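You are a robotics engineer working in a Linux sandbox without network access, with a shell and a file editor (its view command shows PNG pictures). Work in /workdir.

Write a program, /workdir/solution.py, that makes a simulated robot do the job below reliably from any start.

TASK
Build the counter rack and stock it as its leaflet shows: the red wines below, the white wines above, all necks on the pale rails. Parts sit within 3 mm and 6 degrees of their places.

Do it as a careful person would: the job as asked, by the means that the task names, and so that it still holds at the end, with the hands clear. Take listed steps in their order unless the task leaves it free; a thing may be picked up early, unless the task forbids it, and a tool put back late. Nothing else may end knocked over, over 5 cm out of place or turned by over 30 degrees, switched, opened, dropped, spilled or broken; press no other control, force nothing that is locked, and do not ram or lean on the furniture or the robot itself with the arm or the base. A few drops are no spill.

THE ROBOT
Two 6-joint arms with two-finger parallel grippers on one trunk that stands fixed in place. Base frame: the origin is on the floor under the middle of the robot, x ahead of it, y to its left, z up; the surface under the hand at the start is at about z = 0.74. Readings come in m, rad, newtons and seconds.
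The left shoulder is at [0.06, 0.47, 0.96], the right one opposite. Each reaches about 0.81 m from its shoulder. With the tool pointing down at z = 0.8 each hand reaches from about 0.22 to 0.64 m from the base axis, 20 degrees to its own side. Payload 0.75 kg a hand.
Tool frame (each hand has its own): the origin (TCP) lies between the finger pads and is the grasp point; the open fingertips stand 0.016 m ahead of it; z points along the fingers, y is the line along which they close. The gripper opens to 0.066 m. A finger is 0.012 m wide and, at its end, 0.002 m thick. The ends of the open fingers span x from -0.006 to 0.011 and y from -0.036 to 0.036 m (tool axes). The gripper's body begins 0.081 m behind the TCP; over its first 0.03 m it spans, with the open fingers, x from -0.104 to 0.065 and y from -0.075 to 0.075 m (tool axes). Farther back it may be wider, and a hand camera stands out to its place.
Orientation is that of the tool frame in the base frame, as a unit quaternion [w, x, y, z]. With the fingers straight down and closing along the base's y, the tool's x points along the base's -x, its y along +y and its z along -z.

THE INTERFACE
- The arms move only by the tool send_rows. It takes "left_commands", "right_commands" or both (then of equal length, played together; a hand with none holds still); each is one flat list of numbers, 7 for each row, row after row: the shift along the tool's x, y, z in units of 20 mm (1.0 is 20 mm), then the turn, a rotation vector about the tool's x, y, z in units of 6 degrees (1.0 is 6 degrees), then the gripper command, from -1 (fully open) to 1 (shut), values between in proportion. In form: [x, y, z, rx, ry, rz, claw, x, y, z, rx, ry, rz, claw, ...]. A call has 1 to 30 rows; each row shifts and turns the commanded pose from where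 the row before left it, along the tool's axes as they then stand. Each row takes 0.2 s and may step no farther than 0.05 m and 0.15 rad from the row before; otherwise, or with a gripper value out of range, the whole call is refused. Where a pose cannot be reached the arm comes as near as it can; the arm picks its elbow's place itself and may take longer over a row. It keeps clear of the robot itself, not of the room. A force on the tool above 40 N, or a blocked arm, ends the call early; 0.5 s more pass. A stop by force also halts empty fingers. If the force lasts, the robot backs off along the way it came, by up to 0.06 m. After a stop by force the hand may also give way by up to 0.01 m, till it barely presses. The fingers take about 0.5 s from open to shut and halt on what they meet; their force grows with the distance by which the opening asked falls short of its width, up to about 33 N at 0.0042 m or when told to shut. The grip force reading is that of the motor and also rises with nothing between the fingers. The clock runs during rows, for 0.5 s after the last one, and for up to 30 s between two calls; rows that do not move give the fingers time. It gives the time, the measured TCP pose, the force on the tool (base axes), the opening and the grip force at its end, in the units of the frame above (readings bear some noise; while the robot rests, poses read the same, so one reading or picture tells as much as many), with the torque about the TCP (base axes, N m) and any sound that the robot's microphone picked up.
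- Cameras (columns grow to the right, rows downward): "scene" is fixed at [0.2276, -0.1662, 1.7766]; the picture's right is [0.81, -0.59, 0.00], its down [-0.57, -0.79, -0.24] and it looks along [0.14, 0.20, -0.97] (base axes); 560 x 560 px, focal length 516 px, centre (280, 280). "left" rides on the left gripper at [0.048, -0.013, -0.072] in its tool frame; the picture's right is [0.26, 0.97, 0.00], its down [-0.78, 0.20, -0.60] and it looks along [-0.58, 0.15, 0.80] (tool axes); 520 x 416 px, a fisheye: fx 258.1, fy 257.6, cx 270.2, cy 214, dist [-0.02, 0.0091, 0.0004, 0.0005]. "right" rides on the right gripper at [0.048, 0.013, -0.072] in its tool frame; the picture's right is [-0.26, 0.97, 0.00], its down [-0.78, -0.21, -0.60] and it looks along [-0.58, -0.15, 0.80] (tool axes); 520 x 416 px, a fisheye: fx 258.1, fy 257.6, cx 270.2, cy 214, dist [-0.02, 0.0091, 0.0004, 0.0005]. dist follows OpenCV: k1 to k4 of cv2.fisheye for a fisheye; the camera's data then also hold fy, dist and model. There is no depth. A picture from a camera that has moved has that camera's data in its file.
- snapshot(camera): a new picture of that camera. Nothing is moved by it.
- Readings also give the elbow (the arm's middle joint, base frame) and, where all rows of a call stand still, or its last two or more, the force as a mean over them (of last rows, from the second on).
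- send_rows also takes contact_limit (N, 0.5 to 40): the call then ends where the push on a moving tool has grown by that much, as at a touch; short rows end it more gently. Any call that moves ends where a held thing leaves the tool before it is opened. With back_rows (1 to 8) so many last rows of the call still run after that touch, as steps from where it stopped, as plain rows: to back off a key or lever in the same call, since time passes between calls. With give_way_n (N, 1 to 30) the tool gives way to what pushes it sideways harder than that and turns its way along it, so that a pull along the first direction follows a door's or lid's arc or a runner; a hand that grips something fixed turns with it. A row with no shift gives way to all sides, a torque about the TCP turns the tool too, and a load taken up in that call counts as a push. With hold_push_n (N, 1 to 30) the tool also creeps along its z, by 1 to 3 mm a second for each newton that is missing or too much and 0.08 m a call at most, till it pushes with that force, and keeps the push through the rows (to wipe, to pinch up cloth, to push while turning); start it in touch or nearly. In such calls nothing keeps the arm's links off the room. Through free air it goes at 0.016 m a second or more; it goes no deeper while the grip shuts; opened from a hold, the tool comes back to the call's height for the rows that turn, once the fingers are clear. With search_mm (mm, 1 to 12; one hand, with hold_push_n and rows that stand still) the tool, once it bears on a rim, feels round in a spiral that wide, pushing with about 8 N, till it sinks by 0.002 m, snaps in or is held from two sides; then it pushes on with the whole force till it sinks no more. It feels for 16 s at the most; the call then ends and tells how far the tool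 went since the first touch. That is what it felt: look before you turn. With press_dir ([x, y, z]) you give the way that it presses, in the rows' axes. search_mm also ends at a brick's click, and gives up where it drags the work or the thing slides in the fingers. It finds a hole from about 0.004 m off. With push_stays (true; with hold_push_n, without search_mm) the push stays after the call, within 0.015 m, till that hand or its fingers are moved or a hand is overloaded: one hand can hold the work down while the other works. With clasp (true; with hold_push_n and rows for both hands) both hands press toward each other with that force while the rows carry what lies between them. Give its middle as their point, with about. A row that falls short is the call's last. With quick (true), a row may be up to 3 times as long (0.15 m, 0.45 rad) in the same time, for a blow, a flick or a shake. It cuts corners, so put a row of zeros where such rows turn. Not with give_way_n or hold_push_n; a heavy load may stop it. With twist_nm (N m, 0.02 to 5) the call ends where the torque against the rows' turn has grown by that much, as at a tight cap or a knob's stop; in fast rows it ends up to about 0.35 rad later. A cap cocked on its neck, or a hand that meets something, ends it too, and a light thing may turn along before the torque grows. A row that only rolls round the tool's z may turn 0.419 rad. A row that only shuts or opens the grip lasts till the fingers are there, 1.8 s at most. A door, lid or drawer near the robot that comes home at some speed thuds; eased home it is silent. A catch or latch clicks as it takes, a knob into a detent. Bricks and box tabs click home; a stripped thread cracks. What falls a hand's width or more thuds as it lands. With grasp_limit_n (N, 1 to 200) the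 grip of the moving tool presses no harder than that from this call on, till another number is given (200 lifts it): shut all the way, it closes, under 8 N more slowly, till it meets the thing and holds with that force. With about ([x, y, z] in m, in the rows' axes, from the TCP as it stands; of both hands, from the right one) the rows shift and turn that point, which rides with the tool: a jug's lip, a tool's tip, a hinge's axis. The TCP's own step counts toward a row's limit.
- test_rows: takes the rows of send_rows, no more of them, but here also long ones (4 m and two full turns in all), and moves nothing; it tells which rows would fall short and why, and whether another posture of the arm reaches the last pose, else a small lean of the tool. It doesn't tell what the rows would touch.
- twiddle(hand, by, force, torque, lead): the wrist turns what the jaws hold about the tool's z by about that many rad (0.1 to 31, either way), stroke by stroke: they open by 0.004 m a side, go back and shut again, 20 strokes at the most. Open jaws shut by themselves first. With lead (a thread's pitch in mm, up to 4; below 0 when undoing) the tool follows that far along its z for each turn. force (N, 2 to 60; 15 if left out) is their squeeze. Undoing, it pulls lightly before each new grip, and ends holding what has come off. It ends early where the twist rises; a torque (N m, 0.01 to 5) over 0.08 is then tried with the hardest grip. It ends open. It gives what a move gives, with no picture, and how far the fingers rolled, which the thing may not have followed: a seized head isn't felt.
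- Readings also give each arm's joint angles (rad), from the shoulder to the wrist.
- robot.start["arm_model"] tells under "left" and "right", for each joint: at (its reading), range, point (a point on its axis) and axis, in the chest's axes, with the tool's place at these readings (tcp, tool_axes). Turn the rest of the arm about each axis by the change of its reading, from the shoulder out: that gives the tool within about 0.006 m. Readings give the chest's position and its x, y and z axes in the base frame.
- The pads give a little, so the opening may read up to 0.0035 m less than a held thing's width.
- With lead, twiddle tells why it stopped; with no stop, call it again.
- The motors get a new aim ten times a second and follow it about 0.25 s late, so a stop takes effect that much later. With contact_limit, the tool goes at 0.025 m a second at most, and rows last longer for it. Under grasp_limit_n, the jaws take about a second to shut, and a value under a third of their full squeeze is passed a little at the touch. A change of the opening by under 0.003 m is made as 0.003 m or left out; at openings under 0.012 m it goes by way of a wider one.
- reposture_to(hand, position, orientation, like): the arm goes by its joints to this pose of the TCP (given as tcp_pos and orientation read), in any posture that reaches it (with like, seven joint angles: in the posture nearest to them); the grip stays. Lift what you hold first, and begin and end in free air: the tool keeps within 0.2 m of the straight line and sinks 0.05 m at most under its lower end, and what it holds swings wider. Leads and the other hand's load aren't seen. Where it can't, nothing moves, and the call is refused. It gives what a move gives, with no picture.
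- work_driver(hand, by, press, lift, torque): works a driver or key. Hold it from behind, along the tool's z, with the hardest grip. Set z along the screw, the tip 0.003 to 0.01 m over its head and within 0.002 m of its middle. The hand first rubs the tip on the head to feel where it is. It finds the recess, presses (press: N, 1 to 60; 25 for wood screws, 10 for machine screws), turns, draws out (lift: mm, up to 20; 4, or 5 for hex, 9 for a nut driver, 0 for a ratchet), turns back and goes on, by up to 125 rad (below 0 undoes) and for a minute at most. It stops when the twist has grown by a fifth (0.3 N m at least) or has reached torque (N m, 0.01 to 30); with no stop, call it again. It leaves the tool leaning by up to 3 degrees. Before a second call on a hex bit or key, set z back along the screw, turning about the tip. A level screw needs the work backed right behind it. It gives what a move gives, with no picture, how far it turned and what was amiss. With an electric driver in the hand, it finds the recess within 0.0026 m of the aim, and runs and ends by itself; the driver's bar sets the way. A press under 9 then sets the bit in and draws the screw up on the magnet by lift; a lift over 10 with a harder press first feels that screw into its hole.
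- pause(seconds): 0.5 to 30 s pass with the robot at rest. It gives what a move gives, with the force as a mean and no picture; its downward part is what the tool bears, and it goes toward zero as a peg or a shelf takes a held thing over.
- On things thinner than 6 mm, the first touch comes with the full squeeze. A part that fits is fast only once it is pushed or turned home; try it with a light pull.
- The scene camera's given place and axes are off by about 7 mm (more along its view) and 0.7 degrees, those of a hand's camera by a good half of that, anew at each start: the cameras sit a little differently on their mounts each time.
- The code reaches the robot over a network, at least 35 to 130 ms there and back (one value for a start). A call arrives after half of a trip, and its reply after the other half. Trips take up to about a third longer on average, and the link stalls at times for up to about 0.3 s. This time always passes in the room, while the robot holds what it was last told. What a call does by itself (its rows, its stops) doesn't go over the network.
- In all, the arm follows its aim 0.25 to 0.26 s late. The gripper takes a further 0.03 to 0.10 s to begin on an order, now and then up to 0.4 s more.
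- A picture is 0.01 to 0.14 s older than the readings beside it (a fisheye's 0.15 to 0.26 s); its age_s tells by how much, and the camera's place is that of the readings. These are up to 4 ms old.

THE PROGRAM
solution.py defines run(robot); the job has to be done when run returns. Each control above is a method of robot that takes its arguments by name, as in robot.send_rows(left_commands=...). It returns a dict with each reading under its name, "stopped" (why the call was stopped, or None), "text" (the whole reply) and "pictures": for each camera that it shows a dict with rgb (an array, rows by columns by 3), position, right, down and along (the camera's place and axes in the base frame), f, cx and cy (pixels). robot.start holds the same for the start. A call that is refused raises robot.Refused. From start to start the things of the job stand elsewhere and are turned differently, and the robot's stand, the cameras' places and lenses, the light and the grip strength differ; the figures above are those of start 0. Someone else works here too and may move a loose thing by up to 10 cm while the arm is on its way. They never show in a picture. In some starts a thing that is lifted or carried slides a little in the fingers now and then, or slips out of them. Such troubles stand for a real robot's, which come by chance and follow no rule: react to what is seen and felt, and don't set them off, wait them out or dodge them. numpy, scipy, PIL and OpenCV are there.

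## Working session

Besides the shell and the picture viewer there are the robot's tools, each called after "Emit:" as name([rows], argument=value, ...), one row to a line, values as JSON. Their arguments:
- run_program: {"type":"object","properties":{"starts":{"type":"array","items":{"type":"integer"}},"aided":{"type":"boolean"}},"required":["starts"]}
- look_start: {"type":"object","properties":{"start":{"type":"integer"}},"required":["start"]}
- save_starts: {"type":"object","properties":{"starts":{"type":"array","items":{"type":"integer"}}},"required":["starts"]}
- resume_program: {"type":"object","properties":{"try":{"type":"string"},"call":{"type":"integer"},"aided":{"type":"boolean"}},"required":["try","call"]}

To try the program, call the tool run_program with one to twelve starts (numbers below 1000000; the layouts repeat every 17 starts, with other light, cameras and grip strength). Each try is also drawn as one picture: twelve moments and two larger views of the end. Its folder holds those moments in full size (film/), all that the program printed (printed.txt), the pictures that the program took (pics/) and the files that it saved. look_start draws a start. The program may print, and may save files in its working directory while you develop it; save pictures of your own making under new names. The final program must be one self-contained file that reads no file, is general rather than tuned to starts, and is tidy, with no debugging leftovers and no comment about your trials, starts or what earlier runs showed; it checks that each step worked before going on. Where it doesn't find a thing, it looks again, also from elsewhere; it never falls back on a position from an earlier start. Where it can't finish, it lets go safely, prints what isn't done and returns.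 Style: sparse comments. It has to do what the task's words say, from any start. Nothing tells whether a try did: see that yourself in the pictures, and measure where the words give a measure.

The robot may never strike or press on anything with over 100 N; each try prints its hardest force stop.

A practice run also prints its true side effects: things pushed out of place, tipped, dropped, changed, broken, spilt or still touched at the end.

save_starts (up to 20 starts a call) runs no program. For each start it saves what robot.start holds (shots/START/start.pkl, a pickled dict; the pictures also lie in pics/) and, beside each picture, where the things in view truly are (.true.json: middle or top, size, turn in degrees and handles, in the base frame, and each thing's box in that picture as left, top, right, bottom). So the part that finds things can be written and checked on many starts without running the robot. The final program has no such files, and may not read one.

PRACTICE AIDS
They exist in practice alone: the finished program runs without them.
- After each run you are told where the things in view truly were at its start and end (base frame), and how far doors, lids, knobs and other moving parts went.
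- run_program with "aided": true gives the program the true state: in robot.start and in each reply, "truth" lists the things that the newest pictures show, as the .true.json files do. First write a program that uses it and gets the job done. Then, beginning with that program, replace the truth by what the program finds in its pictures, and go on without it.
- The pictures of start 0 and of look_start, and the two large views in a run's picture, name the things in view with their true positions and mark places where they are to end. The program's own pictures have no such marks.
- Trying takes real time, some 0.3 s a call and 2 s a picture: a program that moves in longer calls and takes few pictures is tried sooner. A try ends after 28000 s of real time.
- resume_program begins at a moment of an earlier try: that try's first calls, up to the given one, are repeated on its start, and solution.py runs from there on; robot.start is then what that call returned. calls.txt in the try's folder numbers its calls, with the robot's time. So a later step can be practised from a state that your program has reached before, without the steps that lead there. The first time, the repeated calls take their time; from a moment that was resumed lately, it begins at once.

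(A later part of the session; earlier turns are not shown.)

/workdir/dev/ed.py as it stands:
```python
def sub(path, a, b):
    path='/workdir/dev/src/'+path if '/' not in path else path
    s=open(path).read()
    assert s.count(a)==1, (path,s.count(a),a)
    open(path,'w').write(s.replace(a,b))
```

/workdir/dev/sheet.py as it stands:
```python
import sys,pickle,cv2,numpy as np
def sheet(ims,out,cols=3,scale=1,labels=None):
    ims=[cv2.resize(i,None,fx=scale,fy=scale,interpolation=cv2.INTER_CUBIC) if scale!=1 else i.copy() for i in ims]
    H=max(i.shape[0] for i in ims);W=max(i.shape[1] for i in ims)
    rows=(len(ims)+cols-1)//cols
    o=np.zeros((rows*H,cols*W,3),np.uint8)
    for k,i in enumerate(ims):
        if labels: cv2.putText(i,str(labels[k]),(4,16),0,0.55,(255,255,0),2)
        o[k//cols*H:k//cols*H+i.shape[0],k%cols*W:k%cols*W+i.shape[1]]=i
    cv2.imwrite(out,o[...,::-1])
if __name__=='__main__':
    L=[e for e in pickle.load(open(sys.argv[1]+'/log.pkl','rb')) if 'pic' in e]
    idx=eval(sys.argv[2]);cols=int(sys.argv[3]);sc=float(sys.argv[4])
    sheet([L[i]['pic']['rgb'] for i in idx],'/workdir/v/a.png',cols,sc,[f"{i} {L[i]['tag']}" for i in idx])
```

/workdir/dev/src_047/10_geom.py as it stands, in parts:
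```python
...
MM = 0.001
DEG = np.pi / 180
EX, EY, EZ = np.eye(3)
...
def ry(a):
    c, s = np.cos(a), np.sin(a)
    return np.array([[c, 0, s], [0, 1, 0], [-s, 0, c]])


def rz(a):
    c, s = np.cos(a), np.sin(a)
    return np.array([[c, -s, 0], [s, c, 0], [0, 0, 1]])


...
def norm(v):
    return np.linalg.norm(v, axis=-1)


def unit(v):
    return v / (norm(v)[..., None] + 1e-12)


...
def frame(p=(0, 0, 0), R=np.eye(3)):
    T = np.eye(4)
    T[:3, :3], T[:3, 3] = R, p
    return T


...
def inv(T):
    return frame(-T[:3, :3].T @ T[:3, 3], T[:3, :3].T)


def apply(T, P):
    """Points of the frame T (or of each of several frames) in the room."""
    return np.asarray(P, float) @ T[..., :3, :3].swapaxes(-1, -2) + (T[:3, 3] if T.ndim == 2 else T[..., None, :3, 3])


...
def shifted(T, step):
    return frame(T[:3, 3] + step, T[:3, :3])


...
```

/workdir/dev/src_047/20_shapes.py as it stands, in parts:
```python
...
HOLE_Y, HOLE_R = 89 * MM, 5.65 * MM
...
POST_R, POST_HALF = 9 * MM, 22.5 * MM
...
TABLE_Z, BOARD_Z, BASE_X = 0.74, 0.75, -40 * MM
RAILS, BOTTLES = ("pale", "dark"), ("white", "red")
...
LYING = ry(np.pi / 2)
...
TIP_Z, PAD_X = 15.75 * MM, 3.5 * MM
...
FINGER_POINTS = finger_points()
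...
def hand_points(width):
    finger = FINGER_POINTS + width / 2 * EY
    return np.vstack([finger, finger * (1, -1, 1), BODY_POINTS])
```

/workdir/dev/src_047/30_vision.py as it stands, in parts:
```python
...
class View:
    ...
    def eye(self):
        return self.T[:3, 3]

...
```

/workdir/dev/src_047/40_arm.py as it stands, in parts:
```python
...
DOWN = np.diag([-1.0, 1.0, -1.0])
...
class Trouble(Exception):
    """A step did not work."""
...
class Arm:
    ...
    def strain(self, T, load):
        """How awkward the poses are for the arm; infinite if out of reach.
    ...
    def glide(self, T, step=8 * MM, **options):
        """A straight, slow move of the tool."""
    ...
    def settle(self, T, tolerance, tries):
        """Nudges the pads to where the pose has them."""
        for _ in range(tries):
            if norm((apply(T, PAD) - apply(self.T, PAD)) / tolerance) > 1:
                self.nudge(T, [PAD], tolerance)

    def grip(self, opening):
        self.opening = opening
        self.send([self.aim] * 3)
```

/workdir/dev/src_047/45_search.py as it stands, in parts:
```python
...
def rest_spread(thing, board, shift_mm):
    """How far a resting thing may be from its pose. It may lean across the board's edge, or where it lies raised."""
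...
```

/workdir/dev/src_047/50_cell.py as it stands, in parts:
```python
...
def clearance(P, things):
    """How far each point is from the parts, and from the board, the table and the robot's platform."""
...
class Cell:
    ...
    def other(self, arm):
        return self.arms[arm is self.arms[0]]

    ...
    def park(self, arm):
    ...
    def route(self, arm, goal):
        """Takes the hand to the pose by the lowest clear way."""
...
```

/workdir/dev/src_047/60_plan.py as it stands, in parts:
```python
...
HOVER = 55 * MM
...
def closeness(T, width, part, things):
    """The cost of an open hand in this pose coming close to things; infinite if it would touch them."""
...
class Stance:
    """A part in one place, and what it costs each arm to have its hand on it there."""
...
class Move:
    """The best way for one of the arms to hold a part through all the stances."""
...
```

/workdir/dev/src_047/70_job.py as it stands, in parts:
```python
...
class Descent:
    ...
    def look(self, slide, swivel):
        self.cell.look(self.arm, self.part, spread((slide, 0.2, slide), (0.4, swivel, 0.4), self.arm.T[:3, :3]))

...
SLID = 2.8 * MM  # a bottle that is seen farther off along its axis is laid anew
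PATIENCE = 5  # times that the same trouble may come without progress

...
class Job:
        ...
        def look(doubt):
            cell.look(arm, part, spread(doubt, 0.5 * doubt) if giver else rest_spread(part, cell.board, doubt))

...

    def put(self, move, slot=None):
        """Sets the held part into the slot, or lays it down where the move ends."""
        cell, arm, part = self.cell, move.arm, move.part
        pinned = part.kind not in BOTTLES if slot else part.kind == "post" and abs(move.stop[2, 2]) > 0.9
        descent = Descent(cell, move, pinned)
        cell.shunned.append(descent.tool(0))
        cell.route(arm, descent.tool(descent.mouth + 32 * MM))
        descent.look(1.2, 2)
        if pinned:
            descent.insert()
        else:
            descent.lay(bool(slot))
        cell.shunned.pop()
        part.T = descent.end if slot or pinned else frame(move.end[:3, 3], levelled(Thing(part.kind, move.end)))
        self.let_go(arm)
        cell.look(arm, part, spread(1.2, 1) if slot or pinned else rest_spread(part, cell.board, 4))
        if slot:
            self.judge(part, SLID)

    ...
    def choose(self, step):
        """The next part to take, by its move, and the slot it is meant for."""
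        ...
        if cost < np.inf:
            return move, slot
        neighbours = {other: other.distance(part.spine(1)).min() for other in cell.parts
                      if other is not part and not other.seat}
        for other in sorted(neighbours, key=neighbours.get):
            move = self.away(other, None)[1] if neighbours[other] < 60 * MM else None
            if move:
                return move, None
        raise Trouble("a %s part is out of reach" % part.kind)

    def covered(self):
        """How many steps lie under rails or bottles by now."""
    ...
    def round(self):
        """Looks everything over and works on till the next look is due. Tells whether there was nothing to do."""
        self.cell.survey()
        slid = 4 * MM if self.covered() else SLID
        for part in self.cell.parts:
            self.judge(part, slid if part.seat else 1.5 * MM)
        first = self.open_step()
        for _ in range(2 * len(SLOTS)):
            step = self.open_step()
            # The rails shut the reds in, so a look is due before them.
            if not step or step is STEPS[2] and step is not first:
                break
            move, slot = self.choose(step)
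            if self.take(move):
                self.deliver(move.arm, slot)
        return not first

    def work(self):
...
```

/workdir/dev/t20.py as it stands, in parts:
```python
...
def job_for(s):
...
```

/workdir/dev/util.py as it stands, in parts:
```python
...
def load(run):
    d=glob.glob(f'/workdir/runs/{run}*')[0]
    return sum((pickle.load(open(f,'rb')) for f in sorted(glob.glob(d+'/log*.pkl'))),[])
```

```bash
cd /workdir/dev; sed -n 150,214p src/40_arm.py; sed -n 242,352p src/40_arm.py; sed -n 1,78p src/70_job.py; grep -n "FINGER_POINTS =\|^PAD\|^TIP\|FINGER" src/20_shapes.py; sed -n 296,331p src/50_cell.py
```

```text
    def learn(self, q, way, load, trail, sliding, travel):
        keep = np.r_[np.ones(30), [np.exp(-travel / 0.5 - 0.03)] * 6]
        self.x, self.P = keep * self.x, self.P * np.outer(keep, keep) + np.diag(1 - keep ** 2) * 0.003 ** 2
        H = self.terms(q, way, load)[sliding]
        miss = trail[sliding] - H @ self.x
        S = H @ self.P @ H.T + np.eye(len(H)) * (0.003 + 0.003 * min(travel, 1)) ** 2
        gain = np.linalg.solve(S + np.diag(np.maximum(miss ** 2 / 9 - np.diag(S), 0)), H @ self.P).T
        self.x, self.P = self.x + gain @ miss, self.P - gain @ H @ self.P


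class Arm:
    def __init__(self, robot, name):
        self.robot, self.name = robot, name
        self.side = 1 if name == "left" else -1
        self.signs = np.array([-self.side, 1, 1, -self.side, 1, -self.side])
        start = robot.start
        chest = frame(start["chest position"], np.array(start["chest axes"]).T)
        self.chain = Chain(apply(chest, start["arm_model"][name]["point"][1]))
        self.calibration = Calibration(self.chain)
        self.q, self.travel = None, 0.0
        self.read(start)
        self.drive = Drive(self.chain)
        self.drive.restart(self.q, 3, 0.5)
        self.aim, self.way = self.q - self.drive.trail(self.q, 0, 0), np.zeros(6)
        self.opening = self.width
        self.held = self.hold = self.grasp = None
        w, x, y, z = start[name + "_orientation"]
        tool = frame(start[name + "_tcp_pos"], Rotation.from_quat([x, y, z, w]).as_matrix())
        self.mount = inv(tool) @ View(start["pictures"][name]).T

    def read(self, reply):
        q = np.delete(reply[self.name + "_joint angles"], 2) * self.signs
        if self.q is not None:
            self.travel += norm(q - self.q)
        self.q, self.width = q, reply[self.name + "_grip_width"]

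    @property
    def load(self):
        return float(self.held is not None and self.held.kind in BOTTLES)

    @property
    def emptied(self):
        return self.held is not None and self.width < 0.4 * self.grasp

    def pose_at(self, q):
        return self.calibration.predict(q, self.load, self.travel + norm(q - self.q))[0]

    @property
    def T(self):
        return self.pose_at(self.q)

    def rough_pose(self, q):
        return shifted(self.chain.pose(q + self.calibration.offsets), self.calibration.shift)

    def rough_joints(self, T):
        return wrapped(self.chain.solve(frame(-self.calibration.shift) @ T) - self.calibration.offsets)

    def joints_for(self, T):
        q = self.rough_joints(T)
        for _ in range(3):
            J = self.chain.jacobian(q + self.calibration.offsets)
            q = q + np.linalg.solve(J.T @ J + 1e-5 * np.eye(6), J.T @ twist(self.pose_at(q), T))
        return q

    def order(self, control, **arguments):
        try:
            reply = control(**arguments)
        except self.robot.Refused as refusal:
            raise Trouble("a move of the %s arm was refused: %s" % (self.name, refusal))
        self.read(reply)
        if reply["stopped"]:
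            self.aim = self.q.copy()
            self.drive.restart(self.q, 6, 1.2)
            raise Trouble("the %s arm was stopped: %s" % (self.name, reply["stopped"].split(": ")[-1].split(";")[0]))

    def reposture(self, q):
        """Goes by the joints; rows can't be relied on to bend a straight elbow."""
        T = self.chain.pose(q)
        self.order(self.robot.reposture_to, hand=self.name, position=T[:3, 3].tolist(),
                   orientation=np.roll(Rotation.from_matrix(T[:3, :3]).as_quat(), 1).tolist(),
                   like=np.insert(q * self.signs, 2, 0).tolist())
        self.aim = q
        self.drive.restart(q, 3, 0.5)

    def send(self, aims):
        """Plays commanded joint angles, one row for each."""
        rows = []
        T = self.chain.pose(self.aim)
        claw = float(np.clip(1 - 2 * self.opening / FULL_WIDTH, -1, 1))
        for aim in aims:
            goal = self.chain.pose(aim)
            d = twist(T, goal)
            count = int(max(norm(d[:3]) / 0.048, norm(d[3:]) / 0.145)) + 1
            for _ in range(count):
                R = T[:3, :3]
                rows += [*(R.T @ d[:3] / count / 0.02), *(R.T @ d[3:] / count / (6 * DEG)), claw]
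                T = twisted(T, d / count)
        for i in range(0, len(rows), 210):
            self.order(self.robot.send_rows, **{self.name + "_commands": [float(v) for v in rows[i:i + 210]]})
        self.aim = np.array(aims[-1])
        if self.emptied:
            raise Trouble("the %s part has slipped out" % self.held.kind)

    def follow(self, path, rest=1, free=True, push=0.0):
        """Takes the joints along the path of readings, leading each by its friction. push counts in bottle weights."""
        middle, forward = (self.drive.trail(self.q, way, self.load) for way in (0, 1))
        way = np.clip((self.q - self.aim - middle) / (forward - middle), -1, 1)
        anchor, before, aims = self.q.copy(), self.q.copy(), []
        for q in path:
            going = np.abs(q - anchor) > 0.0012
            way = np.where(going, np.sign(q - anchor), 0.7 * way)
            anchor[going] = q[going]
            aims.append(np.clip(q - self.drive.trail(q, way, self.load - push), LOW, HIGH))
        self.way = way
        self.send(aims + aims[-1:] * rest)
        if free:
            sliding = (np.abs(way) == 1) | (np.abs(self.q - path[-1]) > 0.004)
            way = np.where(np.abs(way) == 1, way, np.sign(self.q - before))
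            self.drive.learn(self.q, way, self.load, self.q - self.aim, sliding, norm(self.q - before))

    def slowness(self, elbow):
        return 1 + 4 * bool(self.held) * np.clip((0.9 + 0.3 * self.load - elbow) / 0.2, 0, 1)

    def glide(self, T, step=8 * MM, **options):
        """A straight, slow move of the tool."""
        start, goal = self.T, self.joints_for(T)
        d = twist(start, T)
        step = min(step, 8 * MM / self.slowness(self.q[2]))
        count = int(max(norm(d[:3]) / step, norm(d[3:]) / (6 * step))) + 1
        shares = np.arange(1, count + 1) / count
        ends = wrapped(self.q - self.rough_joints(start)), wrapped(goal - self.rough_joints(T))
        path = [self.rough_joints(between(start, T, s)) + (1 - s) * ends[0] + s * ends[1] for s in shares]
        if np.abs(np.diff([self.q] + path, axis=0)).max() > 0.6:
            raise Trouble("no straight way for the %s arm" % self.name)
        self.follow(path, **options)

    def sweep(self, stations):
        """A move in joint space through the stations, eased at both ends and slow where it carries at a stretch."""
        path = np.vstack([np.linspace(a, b, 12) for a, b in zip([self.q] + stations, stations)])
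        places = np.array([self.chain.pose(q)[:3, 3] for q in path])
        lengths = np.maximum(norm(np.diff(places, axis=0)) / 0.035, np.abs(np.diff(path, axis=0)).max(1) / 0.1) + 1e-6
        marks = np.r_[0, np.cumsum(lengths * self.slowness(path[1:, 2]))]
        count = int(marks[-1]) + 3
        pace = np.minimum(np.minimum(np.arange(1, count + 1), np.arange(count, 0, -1)), 2.5)
        progress = np.cumsum(pace) / pace.sum() * marks[-1]
        self.follow(np.array([np.interp(progress, marks, column) for column in path.T]).T, rest=2)

    def nudge(self, T, points, tolerance, **options):
        """A short move that takes the tool's points to where the pose T has them.

        A joint stays still where it would add more scatter than it mends; turning back scatters most.
        """
        now = self.T
        J = self.chain.jacobian(self.q + self.calibration.offsets)
        A = np.vstack([(J[:3] + np.cross(J[3:].T, P - now[:3, 3]).T) / tolerance[:, None]
                       for P in apply(now, points)] + [J[3:] / (1.3 * DEG)])
        b = np.r_[((apply(T, points) - apply(now, points)) / tolerance).ravel(), twist(now, T)[3:] / (1.3 * DEG)]
        choices = []
        for used in itertools.product((0, 1), repeat=6):
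            B = A * used
            dq = np.linalg.solve(B.T @ B + 100 * np.eye(6), B.T @ b)
            scatter = B * (0.0019 - 0.0007 * np.sign(dq) * self.way)
            choices.append((((B @ dq - b) ** 2).sum() + (scatter ** 2).sum(), dq))
        self.follow([self.q + min(choices, key=lambda choice: choice[0])[1]], **options)

    def settle(self, T, tolerance, tries):
        """Nudges the pads to where the pose has them."""
        for _ in range(tries):
            if norm((apply(T, PAD) - apply(self.T, PAD)) / tolerance) > 1:
                self.nudge(T, [PAD], tolerance)

    def grip(self, opening):
        self.opening = opening
        self.send([self.aim] * 3)



# ---------------------------------------------------------------- setting down

# The points of a part that have to meet their marks.
LEADS = {"post": [(0, 0, -PIN_END)]}
LEADS.update(dict.fromkeys(RAILS, [(0, y, -RAIL_HALF[2]) for y in (-HOLE_Y, HOLE_Y)]))
LEADS.update(dict.fromkeys(BOTTLES, [(0, 0, z) for z in (-RAIL_X, RAIL_X)]))
STEP = 4.5 * MM
CATCH = 1.7 * MM  # how far off a pin still finds its hole
RESTING = 0.7 * MM  # a part that is seen no higher than this rests
LOOSE = 2.2  # a pin seen farther off than so many tolerances lies against its hole's wall


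class Descent:
    """Lowers the held part in short steps, with a look after each. Heights count from where it is to rest."""

    def __init__(self, cell, move, pinned):
        self.cell, self.arm, self.part = cell, move.arm, move.part
        self.pose = inv(cell.base.T) @ move.end
        self.leads = local(move.end, apply(move.stop, LEADS[self.part.kind]))
        self.mouth = PIN if pinned else 1 * MM
        self.tolerance = np.array((0.55, 0.55, 1.5) if pinned else (0.8, 1.0, 1.5)) * MM
        self.aside = np.zeros(3)
        self.pinch = None

    @property
    def end(self):
        return self.cell.base.T @ self.pose

    @property
    def off(self):
        return apply(self.part.T, self.leads) - apply(self.end, self.leads)

    @property
    def height(self):
        return self.off[:, 2].max()

    @property
    def entered(self):
        return self.height < self.mouth - 3 * MM

    @property
    def hooked(self):
        """Whether a rail hangs on one pin alone."""
        lower = min(self.off, key=lambda off: off[2])
        on_pin = self.part.kind in RAILS and norm(lower[:2]) < 4 * MM and lower[2] < self.mouth - 4 * MM
        return on_pin and self.height > lower[2] + 9 * MM

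    @property
    def miss(self):
        """The worst sideways error, in tolerances."""
        return norm(((self.off - self.aside) / self.tolerance)[:, :2]).max()

    @property
    def lean(self):
        """How far the pads hold a post beside its hole's axis."""
        return (apply(self.arm.T, self.pinch) - self.end[:3, 3] - self.aside) * (1, 1, 0)

    @property
    def askew(self):
        """In tolerances. A post that is let go askew springs out of its hole."""
        turn = off_place(self.part, self.end)[1]
        if self.part.kind != "post":
            return turn / (1.8 * DEG)
        return max(norm(self.lean) / (1.1 * MM), turn / (1.2 * DEG) * (self.miss < LOOSE))

    def tool(self, height):
        return shifted(self.end, height * EZ + self.aside) @ inv(self.arm.hold)

    def look(self, slide, swivel):
        self.cell.look(self.arm, self.part, spread((slide, 0.2, slide), (0.4, swivel, 0.4), self.arm.T[:3, :3]))

    def step(self, height, push=0.0):
        """With one end held fast, a part swivels between the pads, so then only its other end is steered."""
        arm, free = self.arm, height > self.mouth and not self.hooked
        T, points = self.tool(height), list(apply(arm.hold, self.leads))
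        if self.part.kind == "post" and self.entered:
260:TIP_Z, PAD_X = 15.75 * MM, 3.5 * MM
261:PAD = np.array([PAD_X, 0, 8 * MM])
264:FINGER = np.array([[-78, -22, 22, 7, 28], [-52, -26, 26, 6.8, 27], [-38, -20.4, 27, 5.5, 25], [-29, -17, 18, 4.6, 22],
293:        x0, x1, y0, y1 = (np.interp(z, FINGER[0], row) for row in FINGER[1:])
300:        x0, x1, y0, y1 = (np.interp(z, FINGER[0], row) for row in FINGER[1:])
306:FINGER_POINTS = finger_points()
325:    finger = FINGER_POINTS + width / 2 * EY

    def find_leaflet(self, views):
        places = grid(np.arange(0.55, 0.95, 0.01), np.arange(-0.35, 0.355, 0.015),
                      [TABLE_Z + LEAFLET_HALF[0] * np.sin(LEAFLET_LEAN)])
        poses = frames(places, [rz(a) @ ry(-LEAFLET_LEAN) for a in YAWS[5:-4]])
        self.leaflet = Thing("leaflet", find_sheet(views, paper_tone, LEAFLET_HALF, poses))
        S = spread((8, 8, 2), (0.1, 0.5, 2))
        self.leaflet.T = twisted(self.leaflet.T, hunt(views, [self.leaflet], [], S, self.leaflet.p))
        fit(views, [], [(self.leaflet, S)])

    def survey(self):
        """Measures the base and every known part anew, and searches for what is missing."""
        if not self.board:
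            self.find_board()
        for arm in self.arms:
            self.park(arm)
        views = [view for arm in self.arms for view in self.tour(arm)]
        self.surveys += 1
        if len(views) < 3:
            self.board, self.leaflet, self.parts = None, None, []
            raise Trouble("the work board with the rack's base is not in sight")
        views = self.overview() + views
        if not self.leaflet:
            self.find_leaflet(views)
        if fit(views, self.things(), reaches=(2,))[0][self.base][0] < 0.4:
            Search(views, self.board, [self.leaflet]).relocate(self.base)
            for thing in self.rack():
                self.tidy(thing)
        marks, _ = fit(views, self.things()[:3], [(part, rest_spread(part, self.board, 1.5)) for part in self.parts])
        self.parts = [part for part in self.parts if part.seat and marks[part][1] < 40
                      or marks[part][0] > (0.5 if part.kind in RAILS else 0.3 if part.seat else 0.35)]
        missing = [slot.kind for slot in SLOTS]
        for part in self.parts:
            missing.remove(part.kind)
        empty = [Thing(slot.kind, self.place(slot)) for slot in SLOTS if not self.occupant(slot)]
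        self.parts += Search(views, self.board, self.things()[1:]).find(missing, empty)
```

```bash
cd /workdir/dev; sed -n 258,327p src/20_shapes.py | grep -v "^$" | sed -n 1,12p; grep -n "def spine" -B12 -A8 src/20_shapes.py;  grep -n "def ground" -A6 src/*.py; cat > t87.py <<'E'
from t20 import *
j=job_for(6);c=j.cell
part=[p for p in c.parts if p.kind=='post'][0];c.parts=[part]
a=c.arms[1]
def ok(r,rel,stand):
    p=a.chain.shoulder+rz(0.6)@(r,0,0)
    p[2]=TABLE_Z+(35*MM if stand else POST_R)
    part.T=frame(p,np.eye(3) if stand else rz(0.6+rel*DEG)@LYING)
    return Move([a],Stance(c,part,part.T,'take',things=[c.base])).cost<np.inf
def tip(r,z):
    p=a.chain.shoulder+rz(0.6)@(r,0,0);p[2]=z
    best=[]
    for tilt in range(30,71,5):
        R=rz(0.6)@ry(-tilt*DEG)@DOWN
        T=frame(p-TIP_Z*R[:,2],R)
        if a.strain(T,False)<np.inf and clearance(apply(T,hand_points(0)),[])[1][2*len(FINGER_POINTS):].min()>6*MM: best.append(tilt)
    return best
def top(f):
    lo,hi=0.55,0.85
    for _ in range(7):
        m=(lo+hi)/2
        if f(m): lo=m
        else: hi=m
    return lo
print('standing',top(lambda r:ok(r,0,1)))
for rel in (0,30,45,60,75,90): print(rel,top(lambda r:ok(r,rel,0)))
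for z in (0.746,0.768):
    r=top(lambda r:tip(r,z));print('tip',z,r,tip(r,z))
E
OMP_NUM_THREADS=1 python t87.py
```

```text
# ---------------------------------------------------------------- the hand
TIP_Z, PAD_X = 15.75 * MM, 3.5 * MM
PAD = np.array([PAD_X, 0, 8 * MM])
FULL_WIDTH = 66 * MM
# Cuts through a finger: z, x from and to, y from and to (counted from the pad's end).
FINGER = np.array([[-78, -22, 22, 7, 28], [-52, -26, 26, 6.8, 27], [-38, -20.4, 27, 5.5, 25], [-29, -17, 18, 4.6, 22],
                   [-12, -10.9, 14.4, 2.8, 14.5], [15.75, -0.75, 8.8, 0.1, 2.3]]).T * MM
def box_points(low, high, step):
    P = grid(*[np.linspace(a, b, int(np.ceil((b - a) / step)) + 1) for a, b in zip(low, high)])
    return P[(np.isclose(P, low) | np.isclose(P, high)).any(1)]
class FingerOutline(Shape):
    """The edges of the dark fingers that the hand's camera sees, in the tool's frame."""
195-
196-    @property
197-    def p(self):
198-        return self.T[:3, 3]
199-
200-    def distance(self, P):
201-        return self.shape.distance(local(self.T, P))
202-
203-    @property
204-    def axis(self):
205-        return self.T[:3, self.shape.half.argmax()]
206-
207:    def spine(self, share):
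208-        """Points along that share of its length."""
209-        return self.p + np.outer(np.linspace(-share, share, 9), self.axis * self.shape.half.max())
210-
211-    def edges(self, eye):
212-        rows = self.shape.edges(local(self.T, eye))
213-        return moved((rows.reshape(-1, 3, 3) @ self.T[:3, :3].T).reshape(-1, 9), self.p)
214-
215-    def hides(self, P, eye, margin=0.0):
src/45_search.py:13:def ground(board, P):
src/45_search.py-14-    return np.where((np.abs(local(board.T, P)[..., :2]) < BOARD_HALF[:2]).all(-1), BOARD_Z, TABLE_Z)
src/45_search.py-15-
src/45_search.py-16-
src/45_search.py-17-def rest_spread(thing, board, shift_mm):
src/45_search.py-18-    """How far a resting thing may be from its pose. It may lean across the board's edge, or where it lies raised."""
src/45_search.py-19-    half = thing.shape.half
standing 0.7562499999999999
0 0.746875
30 0.7234375
45 0.71875
60 0.72109375
75 0.71171875
90 0.71171875
tip 0.746 0.73515625 [50]
tip 0.768 0.74453125 [50]
```

```bash
cd /workdir/dev; cat > e3.py <<'E'
from ed import sub
sub('70_job.py','''    def put(self, move, slot=None):
''','''    def draw_near(self, part):
        """Draws a rail that lies too far off for any grip toward an arm, with the shut fingertips on its end."""
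        cell = self.cell
        skin, things = apply(part.T, part.shape.skin), cell.things(part)
        options = [(np.inf, None, None, None)]
        for arm, end, tilt, roll in itertools.product(cell.arms, (1, -1), range(30, 56, 5), (-60, 0, 60)):
            top = np.r_[(part.p + end * HOLE_Y * part.axis)[:2], skin[:, 2].max()]
            out = (top - arm.chain.shoulder) * (1, 1, 0)
            R = rz(np.arctan2(out[1], out[0])) @ ry(-tilt * DEG) @ DOWN @ rz(roll * DEG)
            T, pull = frame(top - R @ (PAD_X, 0, TIP_Z), R), -DRAW * unit(out)
            if part.kind in RAILS and norm(out) > FAR and clearance(skin + pull, things)[0].min() > 5 * MM:
                options.append((arm.strain(T, False) + closeness(T, 0, part, things), arm, inv(part.T) @ T, pull))
        _, arm, touch, pull = min(options, key=lambda option: option[0])
        if not arm:
            raise Trouble("a %s part is out of reach" % part.kind)
        cell.park(cell.other(arm))
        cell.route(arm, shifted(part.T @ touch, HOVER * EZ))
        cell.look(arm, part, rest_spread(part, cell.board, 3.5))
        arm.grip(0)
        arm.glide(shifted(part.T @ touch, 15 * MM * EZ))
        arm.settle(shifted(part.T @ touch, 12 * MM * EZ), np.array([2, 2, 4]) * MM, 2)
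        for share in (0, 1):
            arm.glide(shifted(part.T @ touch, share * pull), step=4 * MM, free=False, push=0.6)
        arm.glide(shifted(arm.T, HOVER * EZ))
        cell.parts.remove(part)

    def put(self, move, slot=None):
''')
sub('70_job.py','''        raise Trouble("a %s part is out of reach" % part.kind)

    def covered''','''        return moves[part, slot], slot

    def covered''')
sub('70_job.py','''            move, slot = self.choose(step)
''','''            move, slot = self.choose(step)
            if move.cost == np.inf:
                self.draw_near(move.part)
                break
''')
sub('70_job.py','''PATIENCE = 5 ''','''FAR = 0.62  # a rail that is nearer to the shoulder than this gains nothing by being drawn in
DRAW = 40 * MM
PATIENCE = 5 ''')
E
python e3.py; cd ..; dev/build.sh dev; tail -75 runs/047_start312/calls.txt | head -3; awk '$2>440 && $2<475' runs/047_start312/calls.txt | tr '\n' ';'
```

```text
311 490.5 s snapshot
312 492.9 s send_rows
313 493.0 s snapshot
291 444.0 s send_rows;292 444.1 s snapshot;293 446.9 s send_rows;294 447.0 s snapshot;295 449.6 s send_rows;296 449.7 s snapshot;297 451.9 s send_rows;298 452.0 s snapshot;299 456.8 s send_rows;300 462.4 s send_rows;301 462.5 s snapshot;302 465.3 s send_rows;303 465.4 s snapshot;304 468.0 s send_rows;305 468.1 s snapshot;306 470.3 s send_rows;307 470.4 s snapshot;
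```

Emit:
resume_program(try="047_start312", call=299, aided=true)

```text
start 312: the program ran to its end; ended at 909 s after 259 calls; force stops 0; side effects: none; picture: runs/048_start312/film.png
truly, at the start (base frame, m): brass rack post middle [0.537, 0.329, 0.785], turned -44.0 degrees; brass rack post middle [0.286, -0.002, 0.775], turned -156.0 degrees; brass rack post middle [0.37, -0.14, 0.785], turned 24.0 degrees; brass rack post middle [0.637, -0.166, 0.775], turned 108.0 degrees; pale neck rail middle [0.584, -0.125, 0.764], turned -90.0 degrees; dark body rail middle [0.64, 0.028, 0.76], turned 95.0 degrees; sealed red quarter bottle middle [0.415, 0.245, 0.775], turned 90.0 degrees; sealed red quarter bottle middle [0.415, 0.333, 0.775], turned 90.0 degrees; sealed white quarter bottle middle [0.415, -0.245, 0.775], turned 90.0 degrees; sealed white quarter bottle middle [0.415, -0.333, 0.775], turned 90.0 degrees; bottle rack base middle [0.419, 0.0, 0.77], turned -90.0 degrees; counter rack work board middle [0.459, 0.0, 0.751], turned -90.0 degrees; counter rack leaflet middle [0.815, -0.09, 0.873], turned -97.0 degrees
truly, at the end (base frame, m): brass rack post middle [0.361, 0.089, 0.812], turned -83.0 degrees; brass rack post middle [0.477, 0.089, 0.812], turned 132.0 degrees; brass rack post middle [0.361, -0.089, 0.812], turned -14.0 degrees; brass rack post middle [0.477, -0.089, 0.812], turned 171.0 degrees; pale neck rail middle [0.361, 0.0, 0.849], turned -90.0 degrees; dark body rail middle [0.476, 0.0, 0.849], turned 90.0 degrees; sealed red quarter bottle middle [0.417, 0.036, 0.796], turned 90.0 degrees; sealed red quarter bottle middle [0.418, -0.036, 0.796], turned 90.0 degrees; sealed white quarter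 bottle middle [0.417, -0.036, 0.869], turned 90.0 degrees; sealed white quarter bottle middle [0.417, 0.036, 0.869], turned 90.0 degrees; chocolate carton middle [0.384, 0.745, 0.75], turned -90.0 degrees; sealed tea tin middle [0.504, 0.745, 0.751], turned -90.0 degrees
not done, still to be set: post, post
sim 909 s, real 703 s, looks 106, troubles 0
```

```bash
cd /workdir; grep -n "SURVEY\|TAKE\|PUT" runs/048_start312/trace.txt | cut -c1-260; n=$(grep -n SURVEY runs/048_start312/trace.txt | head -1 | cut -d: -f1); sed -n "$((n+1)),$((n+18))p" runs/048_start312/trace.txt | cut -c1-200
```

```text
26: 495.1 SURVEY 9 re[445 -26 797] re[445 46 796] wh[443 -235 775] wh[443 -323 776] pa[389 11 850] da[708 -34 755] po[504 -79 813] po[503 99 813] po[276 -299 776]
62: 585.4 SURVEY 8 re[445 -26 796] re[444 46 796] wh[443 -235 776] wh[442 -323 776] pa[389 11 849] po[504 -79 813] po[503 99 813] da[705 -34 754]
97: 674.7 SURVEY 8 re[446 -26 796] re[446 46 796] wh[443 -235 776] wh[443 -323 776] pa[389 11 849] po[504 -79 813] po[504 99 813] da[686 -47 755]
103: 674.7 TAKE dark right cost 7.4 [0.686 -0.047 0.754] -> [0.504 0.010 0.849] grip [0 91 12] tool z [0.25 0.44 -0.86] x [0.05 -0.90 -0.44] 
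118: 726.3 PUT slot cost 0.8 [0.503 0.010 0.849] tool z [-0.02 0.45 -0.89]
293: 793.5 TAKE white right cost 3.7 [0.443 -0.323 0.776] -> [0.445 0.048 0.869] grip [-7 3 -20] tool z [0.21 0.40 -0.89] x [-0.98 0.09 -0.19] 
306: 809.9 PUT slot cost 0.5 [0.444 0.047 0.869] tool z [0.21 0.43 -0.88]
349: 831.4 TAKE white right cost 2.1 [0.442 -0.234 0.776] -> [0.444 -0.026 0.869] grip [-4 1 -21] tool z [0.10 0.21 -0.97] x [-0.99 0.01 -0.10] 
364: 847.2 PUT slot cost 1.1 [0.444 -0.026 0.869] tool z [0.08 0.21 -0.97]
422: 908.8 SURVEY 8 re[446 -25 796] re[446 45 796] wh[444 -26 869] wh[444 47 869] pa[389 11 849] po[504 -79 813] po[504 99 813] da[504 10 849]
 495.1 JUDGE red [-1.4 -0.2 -0.8] 0.6 deg seated
 495.1 JUDGE red [-0.7 0.0 -0.3] 0.2 deg seated
 495.1 JUDGE pale [-0.2 0.8 0.8] 0.6 deg seated
 495.1 JUDGE post [-0.0 -0.0 0.4] 0.5 deg seated
 495.1 JUDGE post [-0.5 0.2 0.3] 0.3 deg seated
 531.4    follow 26 miss [-1.3 1.0 -0.7] [2 0 -0 3 5 -2] F [-19 -10 3] w 66.0
 531.4 look 8 c25 r 0.2s d[0.2 3.3 -0.7][-0.1 0.6 0.2] board 0.58 base 0.00/0 focus 0.81/166 moved[0.1 1.4 0.0] err[-0.7 0.8 -0.0] tilt 0
 533.3 grip 0.0 -> 0.0
 535.1    follow 5 miss [1.8 -2.6 1.7] [-5 -1 -4 4 5 -14] F [4 2 4] w 0.0
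 536.1    follow 1 miss [0.1 -0.0 0.7] [0 -3 5 -0 -6 5] F [4 2 4] w 0.0
 536.1   settled [0.5 -0.6 0.8]
 537.7    follow 4 miss [1.1 0.0 3.2] [1 -5 2 -10 -5 10] F [-16 -8 10] w 0.0
 540.7    follow 11 miss [-2.5 0.7 -4.7] [3 5 7 1 -7 -4] F [18 10 -8] w 0.0
 542.9    follow 7 miss [0.5 0.1 0.8] [-0 -1 2 1 -7 -2] F [2 1 -8] w 0.0
 548.9    follow 25 miss [-1.2 -0.8 -0.6] [-3 -2 4 -3 -4 -3] F [7 -6 2] w 0.0
 554.1    follow 21 miss [2.0 0.5 1.2] [2 2 -7 4 4 -0] F [-8 9 -4] w 65.6
 557.0    follow 9 miss [-0.8 1.1 -0.0] [1 -4 6 -2 0 3] F [-13 10 -4] w 65.6
 559.5    follow 7 miss [2.2 1.6 -1.7] [4 4 0 1 -8 3] F [18 -8 2] w 65.6
```

View /workdir/runs/048_start312/film.png

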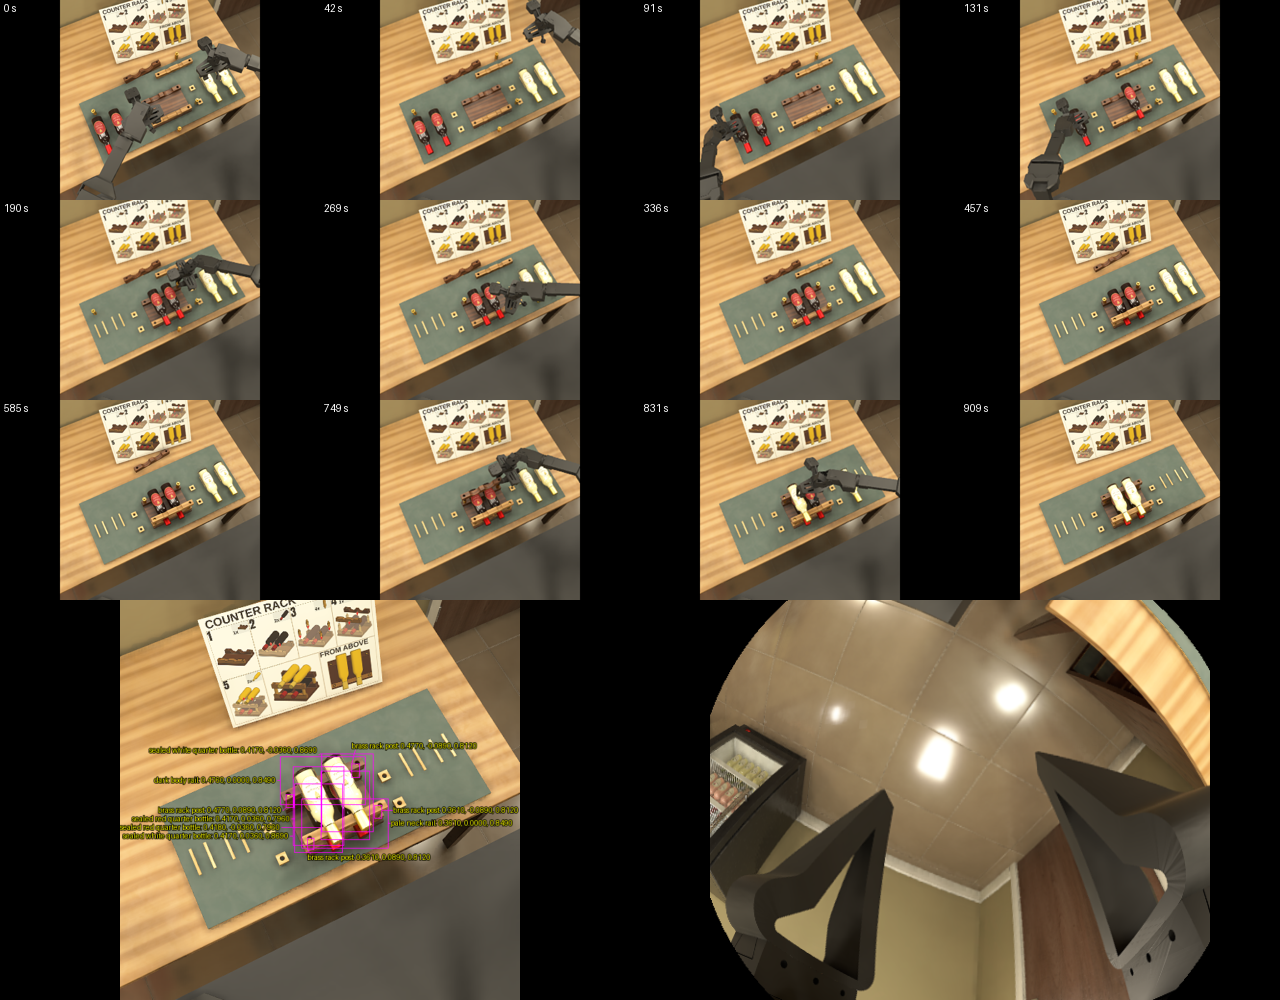

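```bash
cd /workdir; sed -n 68,78p runs/048_start312/trace.txt | cut -c1-200; sed -n 118,292p runs/048_start312/trace.txt | grep "LINE\|SUNK\|OFF" | cut -c1-110 | head -50; cd dev; cat > t88.py <<'E'
from util import *
L=sum([pickle.load(open(f,'rb')) for f in sorted(glob.glob(f'/workdir/runs/{sys.argv[1]}/log*.pkl'))],[])
last=None
for i,l in enumerate(L[:40]):
    tr=l['truth']['things'] if isinstance(l['truth'],dict) else l['truth']
    for t in tr:
        if 'dark' in t['name']:
            s=(t['centre'],t['yaw'],t['tilt'])
            if s!=last: print(i,s)
            last=s
print(L[8]['tool'].round(3),L[17]['tool'].round(3))
E
python t88.py 048_start312
```

```text
 621.6    follow 26 miss [-0.8 3.3 -0.4] [5 3 -2 0 -4 8] F [-14 -7 3] w 65.6
 621.6 look 17 c53 r 0.2s d[0.1 0.9 -0.4][-0.3 0.3 0.1] board 0.59 base 0.00/0 focus 0.82/166 moved[-0.1 0.6 0.0] err[0.1 0.4 -0.0] tilt 0
 623.6 grip 0.0 -> 0.0
 625.4    follow 5 miss [0.1 -0.3 0.3] [-2 0 -2 8 5 -9] F [1 1 4] w 0.0
 625.4   settled [0.0 -0.3 3.3]
 627.0    follow 4 miss [1.6 -1.0 1.0] [-2 2 -8 -6 4 2] F [-18 -10 8] w 0.0
 630.0    follow 11 miss [0.8 0.8 0.5] [-0 1 -1 10 -6 -6] F [17 10 -4] w 0.0
 632.2    follow 7 miss [0.2 -1.1 -2.4] [-0 3 1 -12 -4 8] F [0 0 -8] w 0.0
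 638.2    follow 25 miss [0.9 -0.5 0.7] [6 1 -3 -7 -1 3] F [5 -6 3] w 0.0
 643.8    follow 23 miss [-1.9 0.7 0.1] [-3 -2 3 2 5 -5] F [-9 14 -5] w 65.6
 646.8    follow 9 miss [0.9 0.3 1.3] [0 8 -19 3 17 -2] F [-15 12 -4] w 65.6
 730.4   OFF [-0.1 0.2 44.3 -1.1 0.2 45.0] miss 2.1 turn 0.4 aside [0.0 0.0]
 730.4   LINE UP
 732.7   OFF [-0.4 0.7 28.0 -1.0 0.7 28.2] miss 2.2 turn 0.2 aside [0.0 0.0]
 734.0   OFF [0.1 0.6 23.4 -0.5 0.6 23.2] miss 1.4 turn 0.2 aside [0.0 0.0]
 735.4   OFF [0.5 -0.2 20.5 0.8 -0.2 20.2] miss 1.4 turn 0.1 aside [0.0 0.0]
 736.9   OFF [-0.3 -0.8 16.1 -0.2 -0.9 14.9] miss 1.6 turn 0.4 aside [0.0 0.0]
 738.2   OFF [-0.8 0.6 12.2 -0.4 0.6 13.6] miss 1.9 turn 0.5 aside [0.0 0.0]
 739.6   OFF [0.1 1.2 9.8 0.2 1.1 13.7] miss 2.1 turn 1.3 aside [0.0 0.0]
 739.6   SUNK 13.7
 739.6   LINE UP
 741.9   OFF [-2.1 -0.2 25.6 -1.5 -0.3 28.3] miss 3.8 turn 0.9 aside [0.0 0.0]
 743.2   OFF [-0.4 -0.9 23.3 0.3 -0.9 24.3] miss 1.8 turn 0.4 aside [0.0 0.0]
 744.5   OFF [-0.8 -0.3 19.6 -1.1 -0.3 19.7] miss 2.1 turn 0.5 aside [0.0 0.0]
 745.8   OFF [-1.3 -0.8 15.7 -2.3 -0.8 15.3] miss 4.3 turn 0.5 aside [0.0 0.0]
 747.7   OFF [0.6 0.2 26.2 1.3 0.2 25.8] miss 2.4 turn 0.3 aside [0.0 0.0]
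 749.2   OFF [-0.7 0.5 22.2 -1.4 0.5 22.7] miss 2.8 turn 0.3 aside [0.0 0.0]
 750.6   OFF [-0.3 0.1 18.0 -1.0 0.1 19.0] miss 1.8 turn 0.4 aside [0.0 0.0]
 752.0   OFF [1.6 0.6 14.5 2.0 0.6 15.9] miss 3.7 turn 0.5 aside [0.0 0.0]
 754.0   OFF [-0.5 -0.0 28.7 -1.0 -0.0 28.4] miss 1.8 turn 0.2 aside [0.0 0.0]
 755.3   OFF [0.6 0.2 24.4 0.7 0.2 23.1] miss 1.3 turn 0.4 aside [0.0 0.0]
 756.7   OFF [0.8 0.2 21.1 0.5 0.2 19.5] miss 1.4 turn 0.5 aside [0.0 0.0]
 758.1   OFF [-0.5 -0.4 16.1 -0.7 -0.4 13.0] miss 1.5 turn 1.0 aside [0.0 0.0]
 759.5   OFF [-0.3 -0.1 13.7 -0.8 -0.2 10.6] miss 1.4 turn 1.0 aside [0.0 0.0]
 760.8   OFF [0.8 0.6 12.5 -0.3 0.6 9.7] miss 1.8 turn 0.9 aside [0.0 0.0]
 762.2   OFF [-0.1 -0.1 7.7 -0.4 -0.1 4.3] miss 0.8 turn 1.1 aside [0.0 0.0]
 763.5   OFF [0.9 0.6 6.3 0.3 0.6 3.2] miss 2.0 turn 1.0 aside [0.0 0.0]
 764.9   OFF [0.2 0.9 3.7 -0.2 0.9 0.8] miss 1.7 turn 1.0 aside [0.0 0.0]
 766.3   OFF [0.4 1.2 2.6 0.1 1.2 0.6] miss 2.3 turn 0.7 aside [0.0 0.0]
 767.7   OFF [0.1 0.7 0.8 0.2 0.7 0.5] miss 1.4 turn 0.5 aside [0.0 0.0]
 769.2   OFF [0.3 0.8 0.4 -0.4 0.6 7.5] miss 1.5 turn 2.3 aside [0.0 0.0]
 769.2   SUNK 7.5
 769.2   LINE UP
 771.7   OFF [-0.4 -0.4 26.4 -0.7 -0.4 31.4] miss 1.4 turn 1.6 aside [0.0 0.0]
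 773.2   OFF [1.0 0.9 27.7 0.6 0.9 26.8] miss 2.4 turn 0.3 aside [0.0 0.0]
 774.5   OFF [0.4 0.8 26.1 1.4 0.8 26.8] miss 2.9 turn 0.4 aside [0.0 0.0]
 775.9   OFF [-0.9 0.6 21.2 0.8 0.6 22.9] miss 1.9 turn 0.8 aside [0.0 0.0]
 777.3   OFF [-0.2 -0.9 17.8 -0.5 -1.1 9.9] miss 2.2 turn 2.5 aside [0.0 0.0]
 778.6   OFF [1.0 -0.2 16.2 0.3 -0.3 14.4] miss 1.8 turn 0.6 aside [0.0 0.0]
 780.0   OFF [-0.0 0.4 13.4 -0.6 0.4 12.0] miss 1.2 turn 0.6 aside [0.0 0.0]
 781.3   OFF [-0.6 0.2 9.9 -0.0 0.2 8.0] miss 1.2 turn 0.8 aside [0.0 0.0]
 782.6   OFF [-0.1 0.4 6.8 0.2 0.4 4.8] miss 0.7 turn 0.8 aside [0.0 0.0]
 783.9   OFF [0.7 1.0 4.7 0.4 1.0 2.9] miss 2.2 turn 0.6 aside [0.0 0.0]
 785.3   OFF [0.5 0.6 3.7 -0.3 0.6 1.0] miss 1.5 turn 0.9 aside [0.0 0.0]
 786.8   OFF [0.4 0.9 1.3 -0.1 0.9 0.8] miss 1.9 turn 0.6 aside [0.0 0.0]
 788.2   OFF [-0.0 0.6 0.1 -0.2 0.6 0.9] miss 1.2 turn 0.7 aside [0.0 0.0]
 789.6   OFF [0.6 0.7 -0.0 0.1 0.7 1.0] miss 1.7 turn 0.7 aside [0.0 0.0]
 789.6   SUNK 1.0
0 ([0.681, -0.043, 0.754], 97.0, 0)
9 ([0.678, -0.044, 0.754], 97.0, 0)
18 ([0.659, -0.057, 0.754], 86.0, 0)
29 ([0.657, -0.058, 0.801], 87.0, 16)
30 ([0.476, -0.001, 0.894], 90.0, 0)
31 ([0.476, 0.0, 0.877], 90.0, 1)
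32 ([0.476, -0.001, 0.872], 90.0, 1)
33 ([0.477, -0.001, 0.869], 90.0, 1)
34 ([0.477, -0.002, 0.864], 90.0, 1)
35 ([0.476, 0.0, 0.862], 90.0, 0)
36 ([0.477, 0.0, 0.86], 90.0, 1)
37 ([0.475, -0.001, 0.876], 90.0, 1)
38 ([0.477, -0.002, 0.873], 90.0, 0)
39 ([0.476, -0.001, 0.869], 90.0, 0)
[[-0.752  0.357  0.555  0.71 ]
 [ 0.581  0.756  0.302 -0.125]
 [-0.312  0.549 -0.775  0.835]
 [ 0.     0.     0.     1.   ]] [[-0.746  0.355  0.564  0.708]
 [ 0.586  0.751  0.303 -0.125]
 [-0.316  0.556 -0.768  0.835]
 [ 0.     0.     0.     1.   ]]
```

```bash
cd /workdir/dev; cat > e3.py <<'E'
from ed import sub
sub('70_job.py','''share * pull), step=4 * MM, free=False, push=0.6)''','''share * pull - 4 * MM * EZ), step=4 * MM, free=False, push=0.6)''')
E
python e3.py; cd ..; dev/build.sh dev
```

```text
(no output)
```

Emit:
resume_program(try="047_start312", call=299, aided=true)

```text
start 312: the program ran to its end; ended at 823 s after 183 calls; force stops 0; side effects: none; picture: runs/049_start312/film.png
truly, at the start (base frame, m): brass rack post middle [0.537, 0.329, 0.785], turned -44.0 degrees; brass rack post middle [0.286, -0.002, 0.775], turned -156.0 degrees; brass rack post middle [0.37, -0.14, 0.785], turned 24.0 degrees; brass rack post middle [0.637, -0.166, 0.775], turned 108.0 degrees; pale neck rail middle [0.584, -0.125, 0.764], turned -90.0 degrees; dark body rail middle [0.64, 0.028, 0.76], turned 95.0 degrees; sealed red quarter bottle middle [0.415, 0.245, 0.775], turned 90.0 degrees; sealed red quarter bottle middle [0.415, 0.333, 0.775], turned 90.0 degrees; sealed white quarter bottle middle [0.415, -0.245, 0.775], turned 90.0 degrees; sealed white quarter bottle middle [0.415, -0.333, 0.775], turned 90.0 degrees; bottle rack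 base middle [0.419, 0.0, 0.77], turned -90.0 degrees; counter rack work board middle [0.459, 0.0, 0.751], turned -90.0 degrees; counter rack leaflet middle [0.815, -0.09, 0.873], turned -97.0 degrees
truly, at the end (base frame, m): brass rack post middle [0.361, 0.09, 0.812], turned -83.0 degrees; brass rack post middle [0.476, 0.089, 0.812], turned 133.0 degrees; brass rack post middle [0.361, -0.089, 0.812], turned -14.0 degrees; brass rack post middle [0.477, -0.089, 0.812], turned 171.0 degrees; pale neck rail middle [0.362, 0.001, 0.849], turned -90.0 degrees; dark body rail middle [0.476, 0.001, 0.849], turned 90.0 degrees; sealed red quarter bottle middle [0.417, 0.036, 0.796], turned 90.0 degrees; sealed red quarter bottle middle [0.418, -0.036, 0.796], turned 90.0 degrees; sealed white quarter bottle middle [0.417, -0.036, 0.869], turned 90.0 degrees; sealed white quarter bottle middle [0.418, 0.037, 0.869], turned 90.0 degrees; chocolate carton middle [0.384, 0.745, 0.75], turned -90.0 degrees; sealed tea tin middle [0.504, 0.745, 0.751], turned -90.0 degrees
not done, still to be set: post, post
sim 823 s, real 548 s, looks 64, troubles 0
```

Emit:
resume_program(try="047_start312", call=240, aided=true)

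```text
start 312: the program ran to its end; ended at 712 s after 234 calls; force stops 0; side effects: none; picture: runs/050_start312/film.png
truly, at the start (base frame, m): brass rack post middle [0.537, 0.329, 0.785], turned -44.0 degrees; brass rack post middle [0.286, -0.002, 0.775], turned -156.0 degrees; brass rack post middle [0.37, -0.14, 0.785], turned 24.0 degrees; brass rack post middle [0.637, -0.166, 0.775], turned 108.0 degrees; pale neck rail middle [0.584, -0.125, 0.764], turned -90.0 degrees; dark body rail middle [0.64, 0.028, 0.76], turned 95.0 degrees; sealed red quarter bottle middle [0.415, 0.245, 0.775], turned 90.0 degrees; sealed red quarter bottle middle [0.415, 0.333, 0.775], turned 90.0 degrees; sealed white quarter bottle middle [0.415, -0.245, 0.775], turned 90.0 degrees; sealed white quarter bottle middle [0.415, -0.333, 0.775], turned 90.0 degrees; bottle rack base middle [0.419, 0.0, 0.77], turned -90.0 degrees; counter rack work board middle [0.459, 0.0, 0.751], turned -90.0 degrees; counter rack leaflet middle [0.815, -0.09, 0.873], turned -97.0 degrees
truly, at the end (base frame, m): brass rack post middle [0.361, 0.089, 0.812], turned -84.0 degrees; brass rack post middle [0.476, 0.089, 0.812], turned 133.0 degrees; brass rack post middle [0.361, -0.089, 0.812], turned -13.0 degrees; brass rack post middle [0.476, -0.089, 0.812], turned 171.0 degrees; pale neck rail middle [0.361, 0.0, 0.849], turned -90.0 degrees; dark body rail middle [0.476, 0.0, 0.849], turned 90.0 degrees; sealed red quarter bottle middle [0.417, 0.036, 0.796], turned 90.0 degrees; sealed red quarter bottle middle [0.417, -0.036, 0.796], turned 90.0 degrees; sealed white quarter bottle middle [0.417, -0.036, 0.869], turned 90.0 degrees; sealed white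 quarter bottle middle [0.418, 0.036, 0.869], turned 90.0 degrees; chocolate carton middle [0.384, 0.745, 0.75], turned -90.0 degrees; sealed tea tin middle [0.504, 0.745, 0.751], turned -90.0 degrees
the dark part is not where it should be
the rack is built and stocked
sim 712 s, real 370 s, looks 96, troubles 1
```

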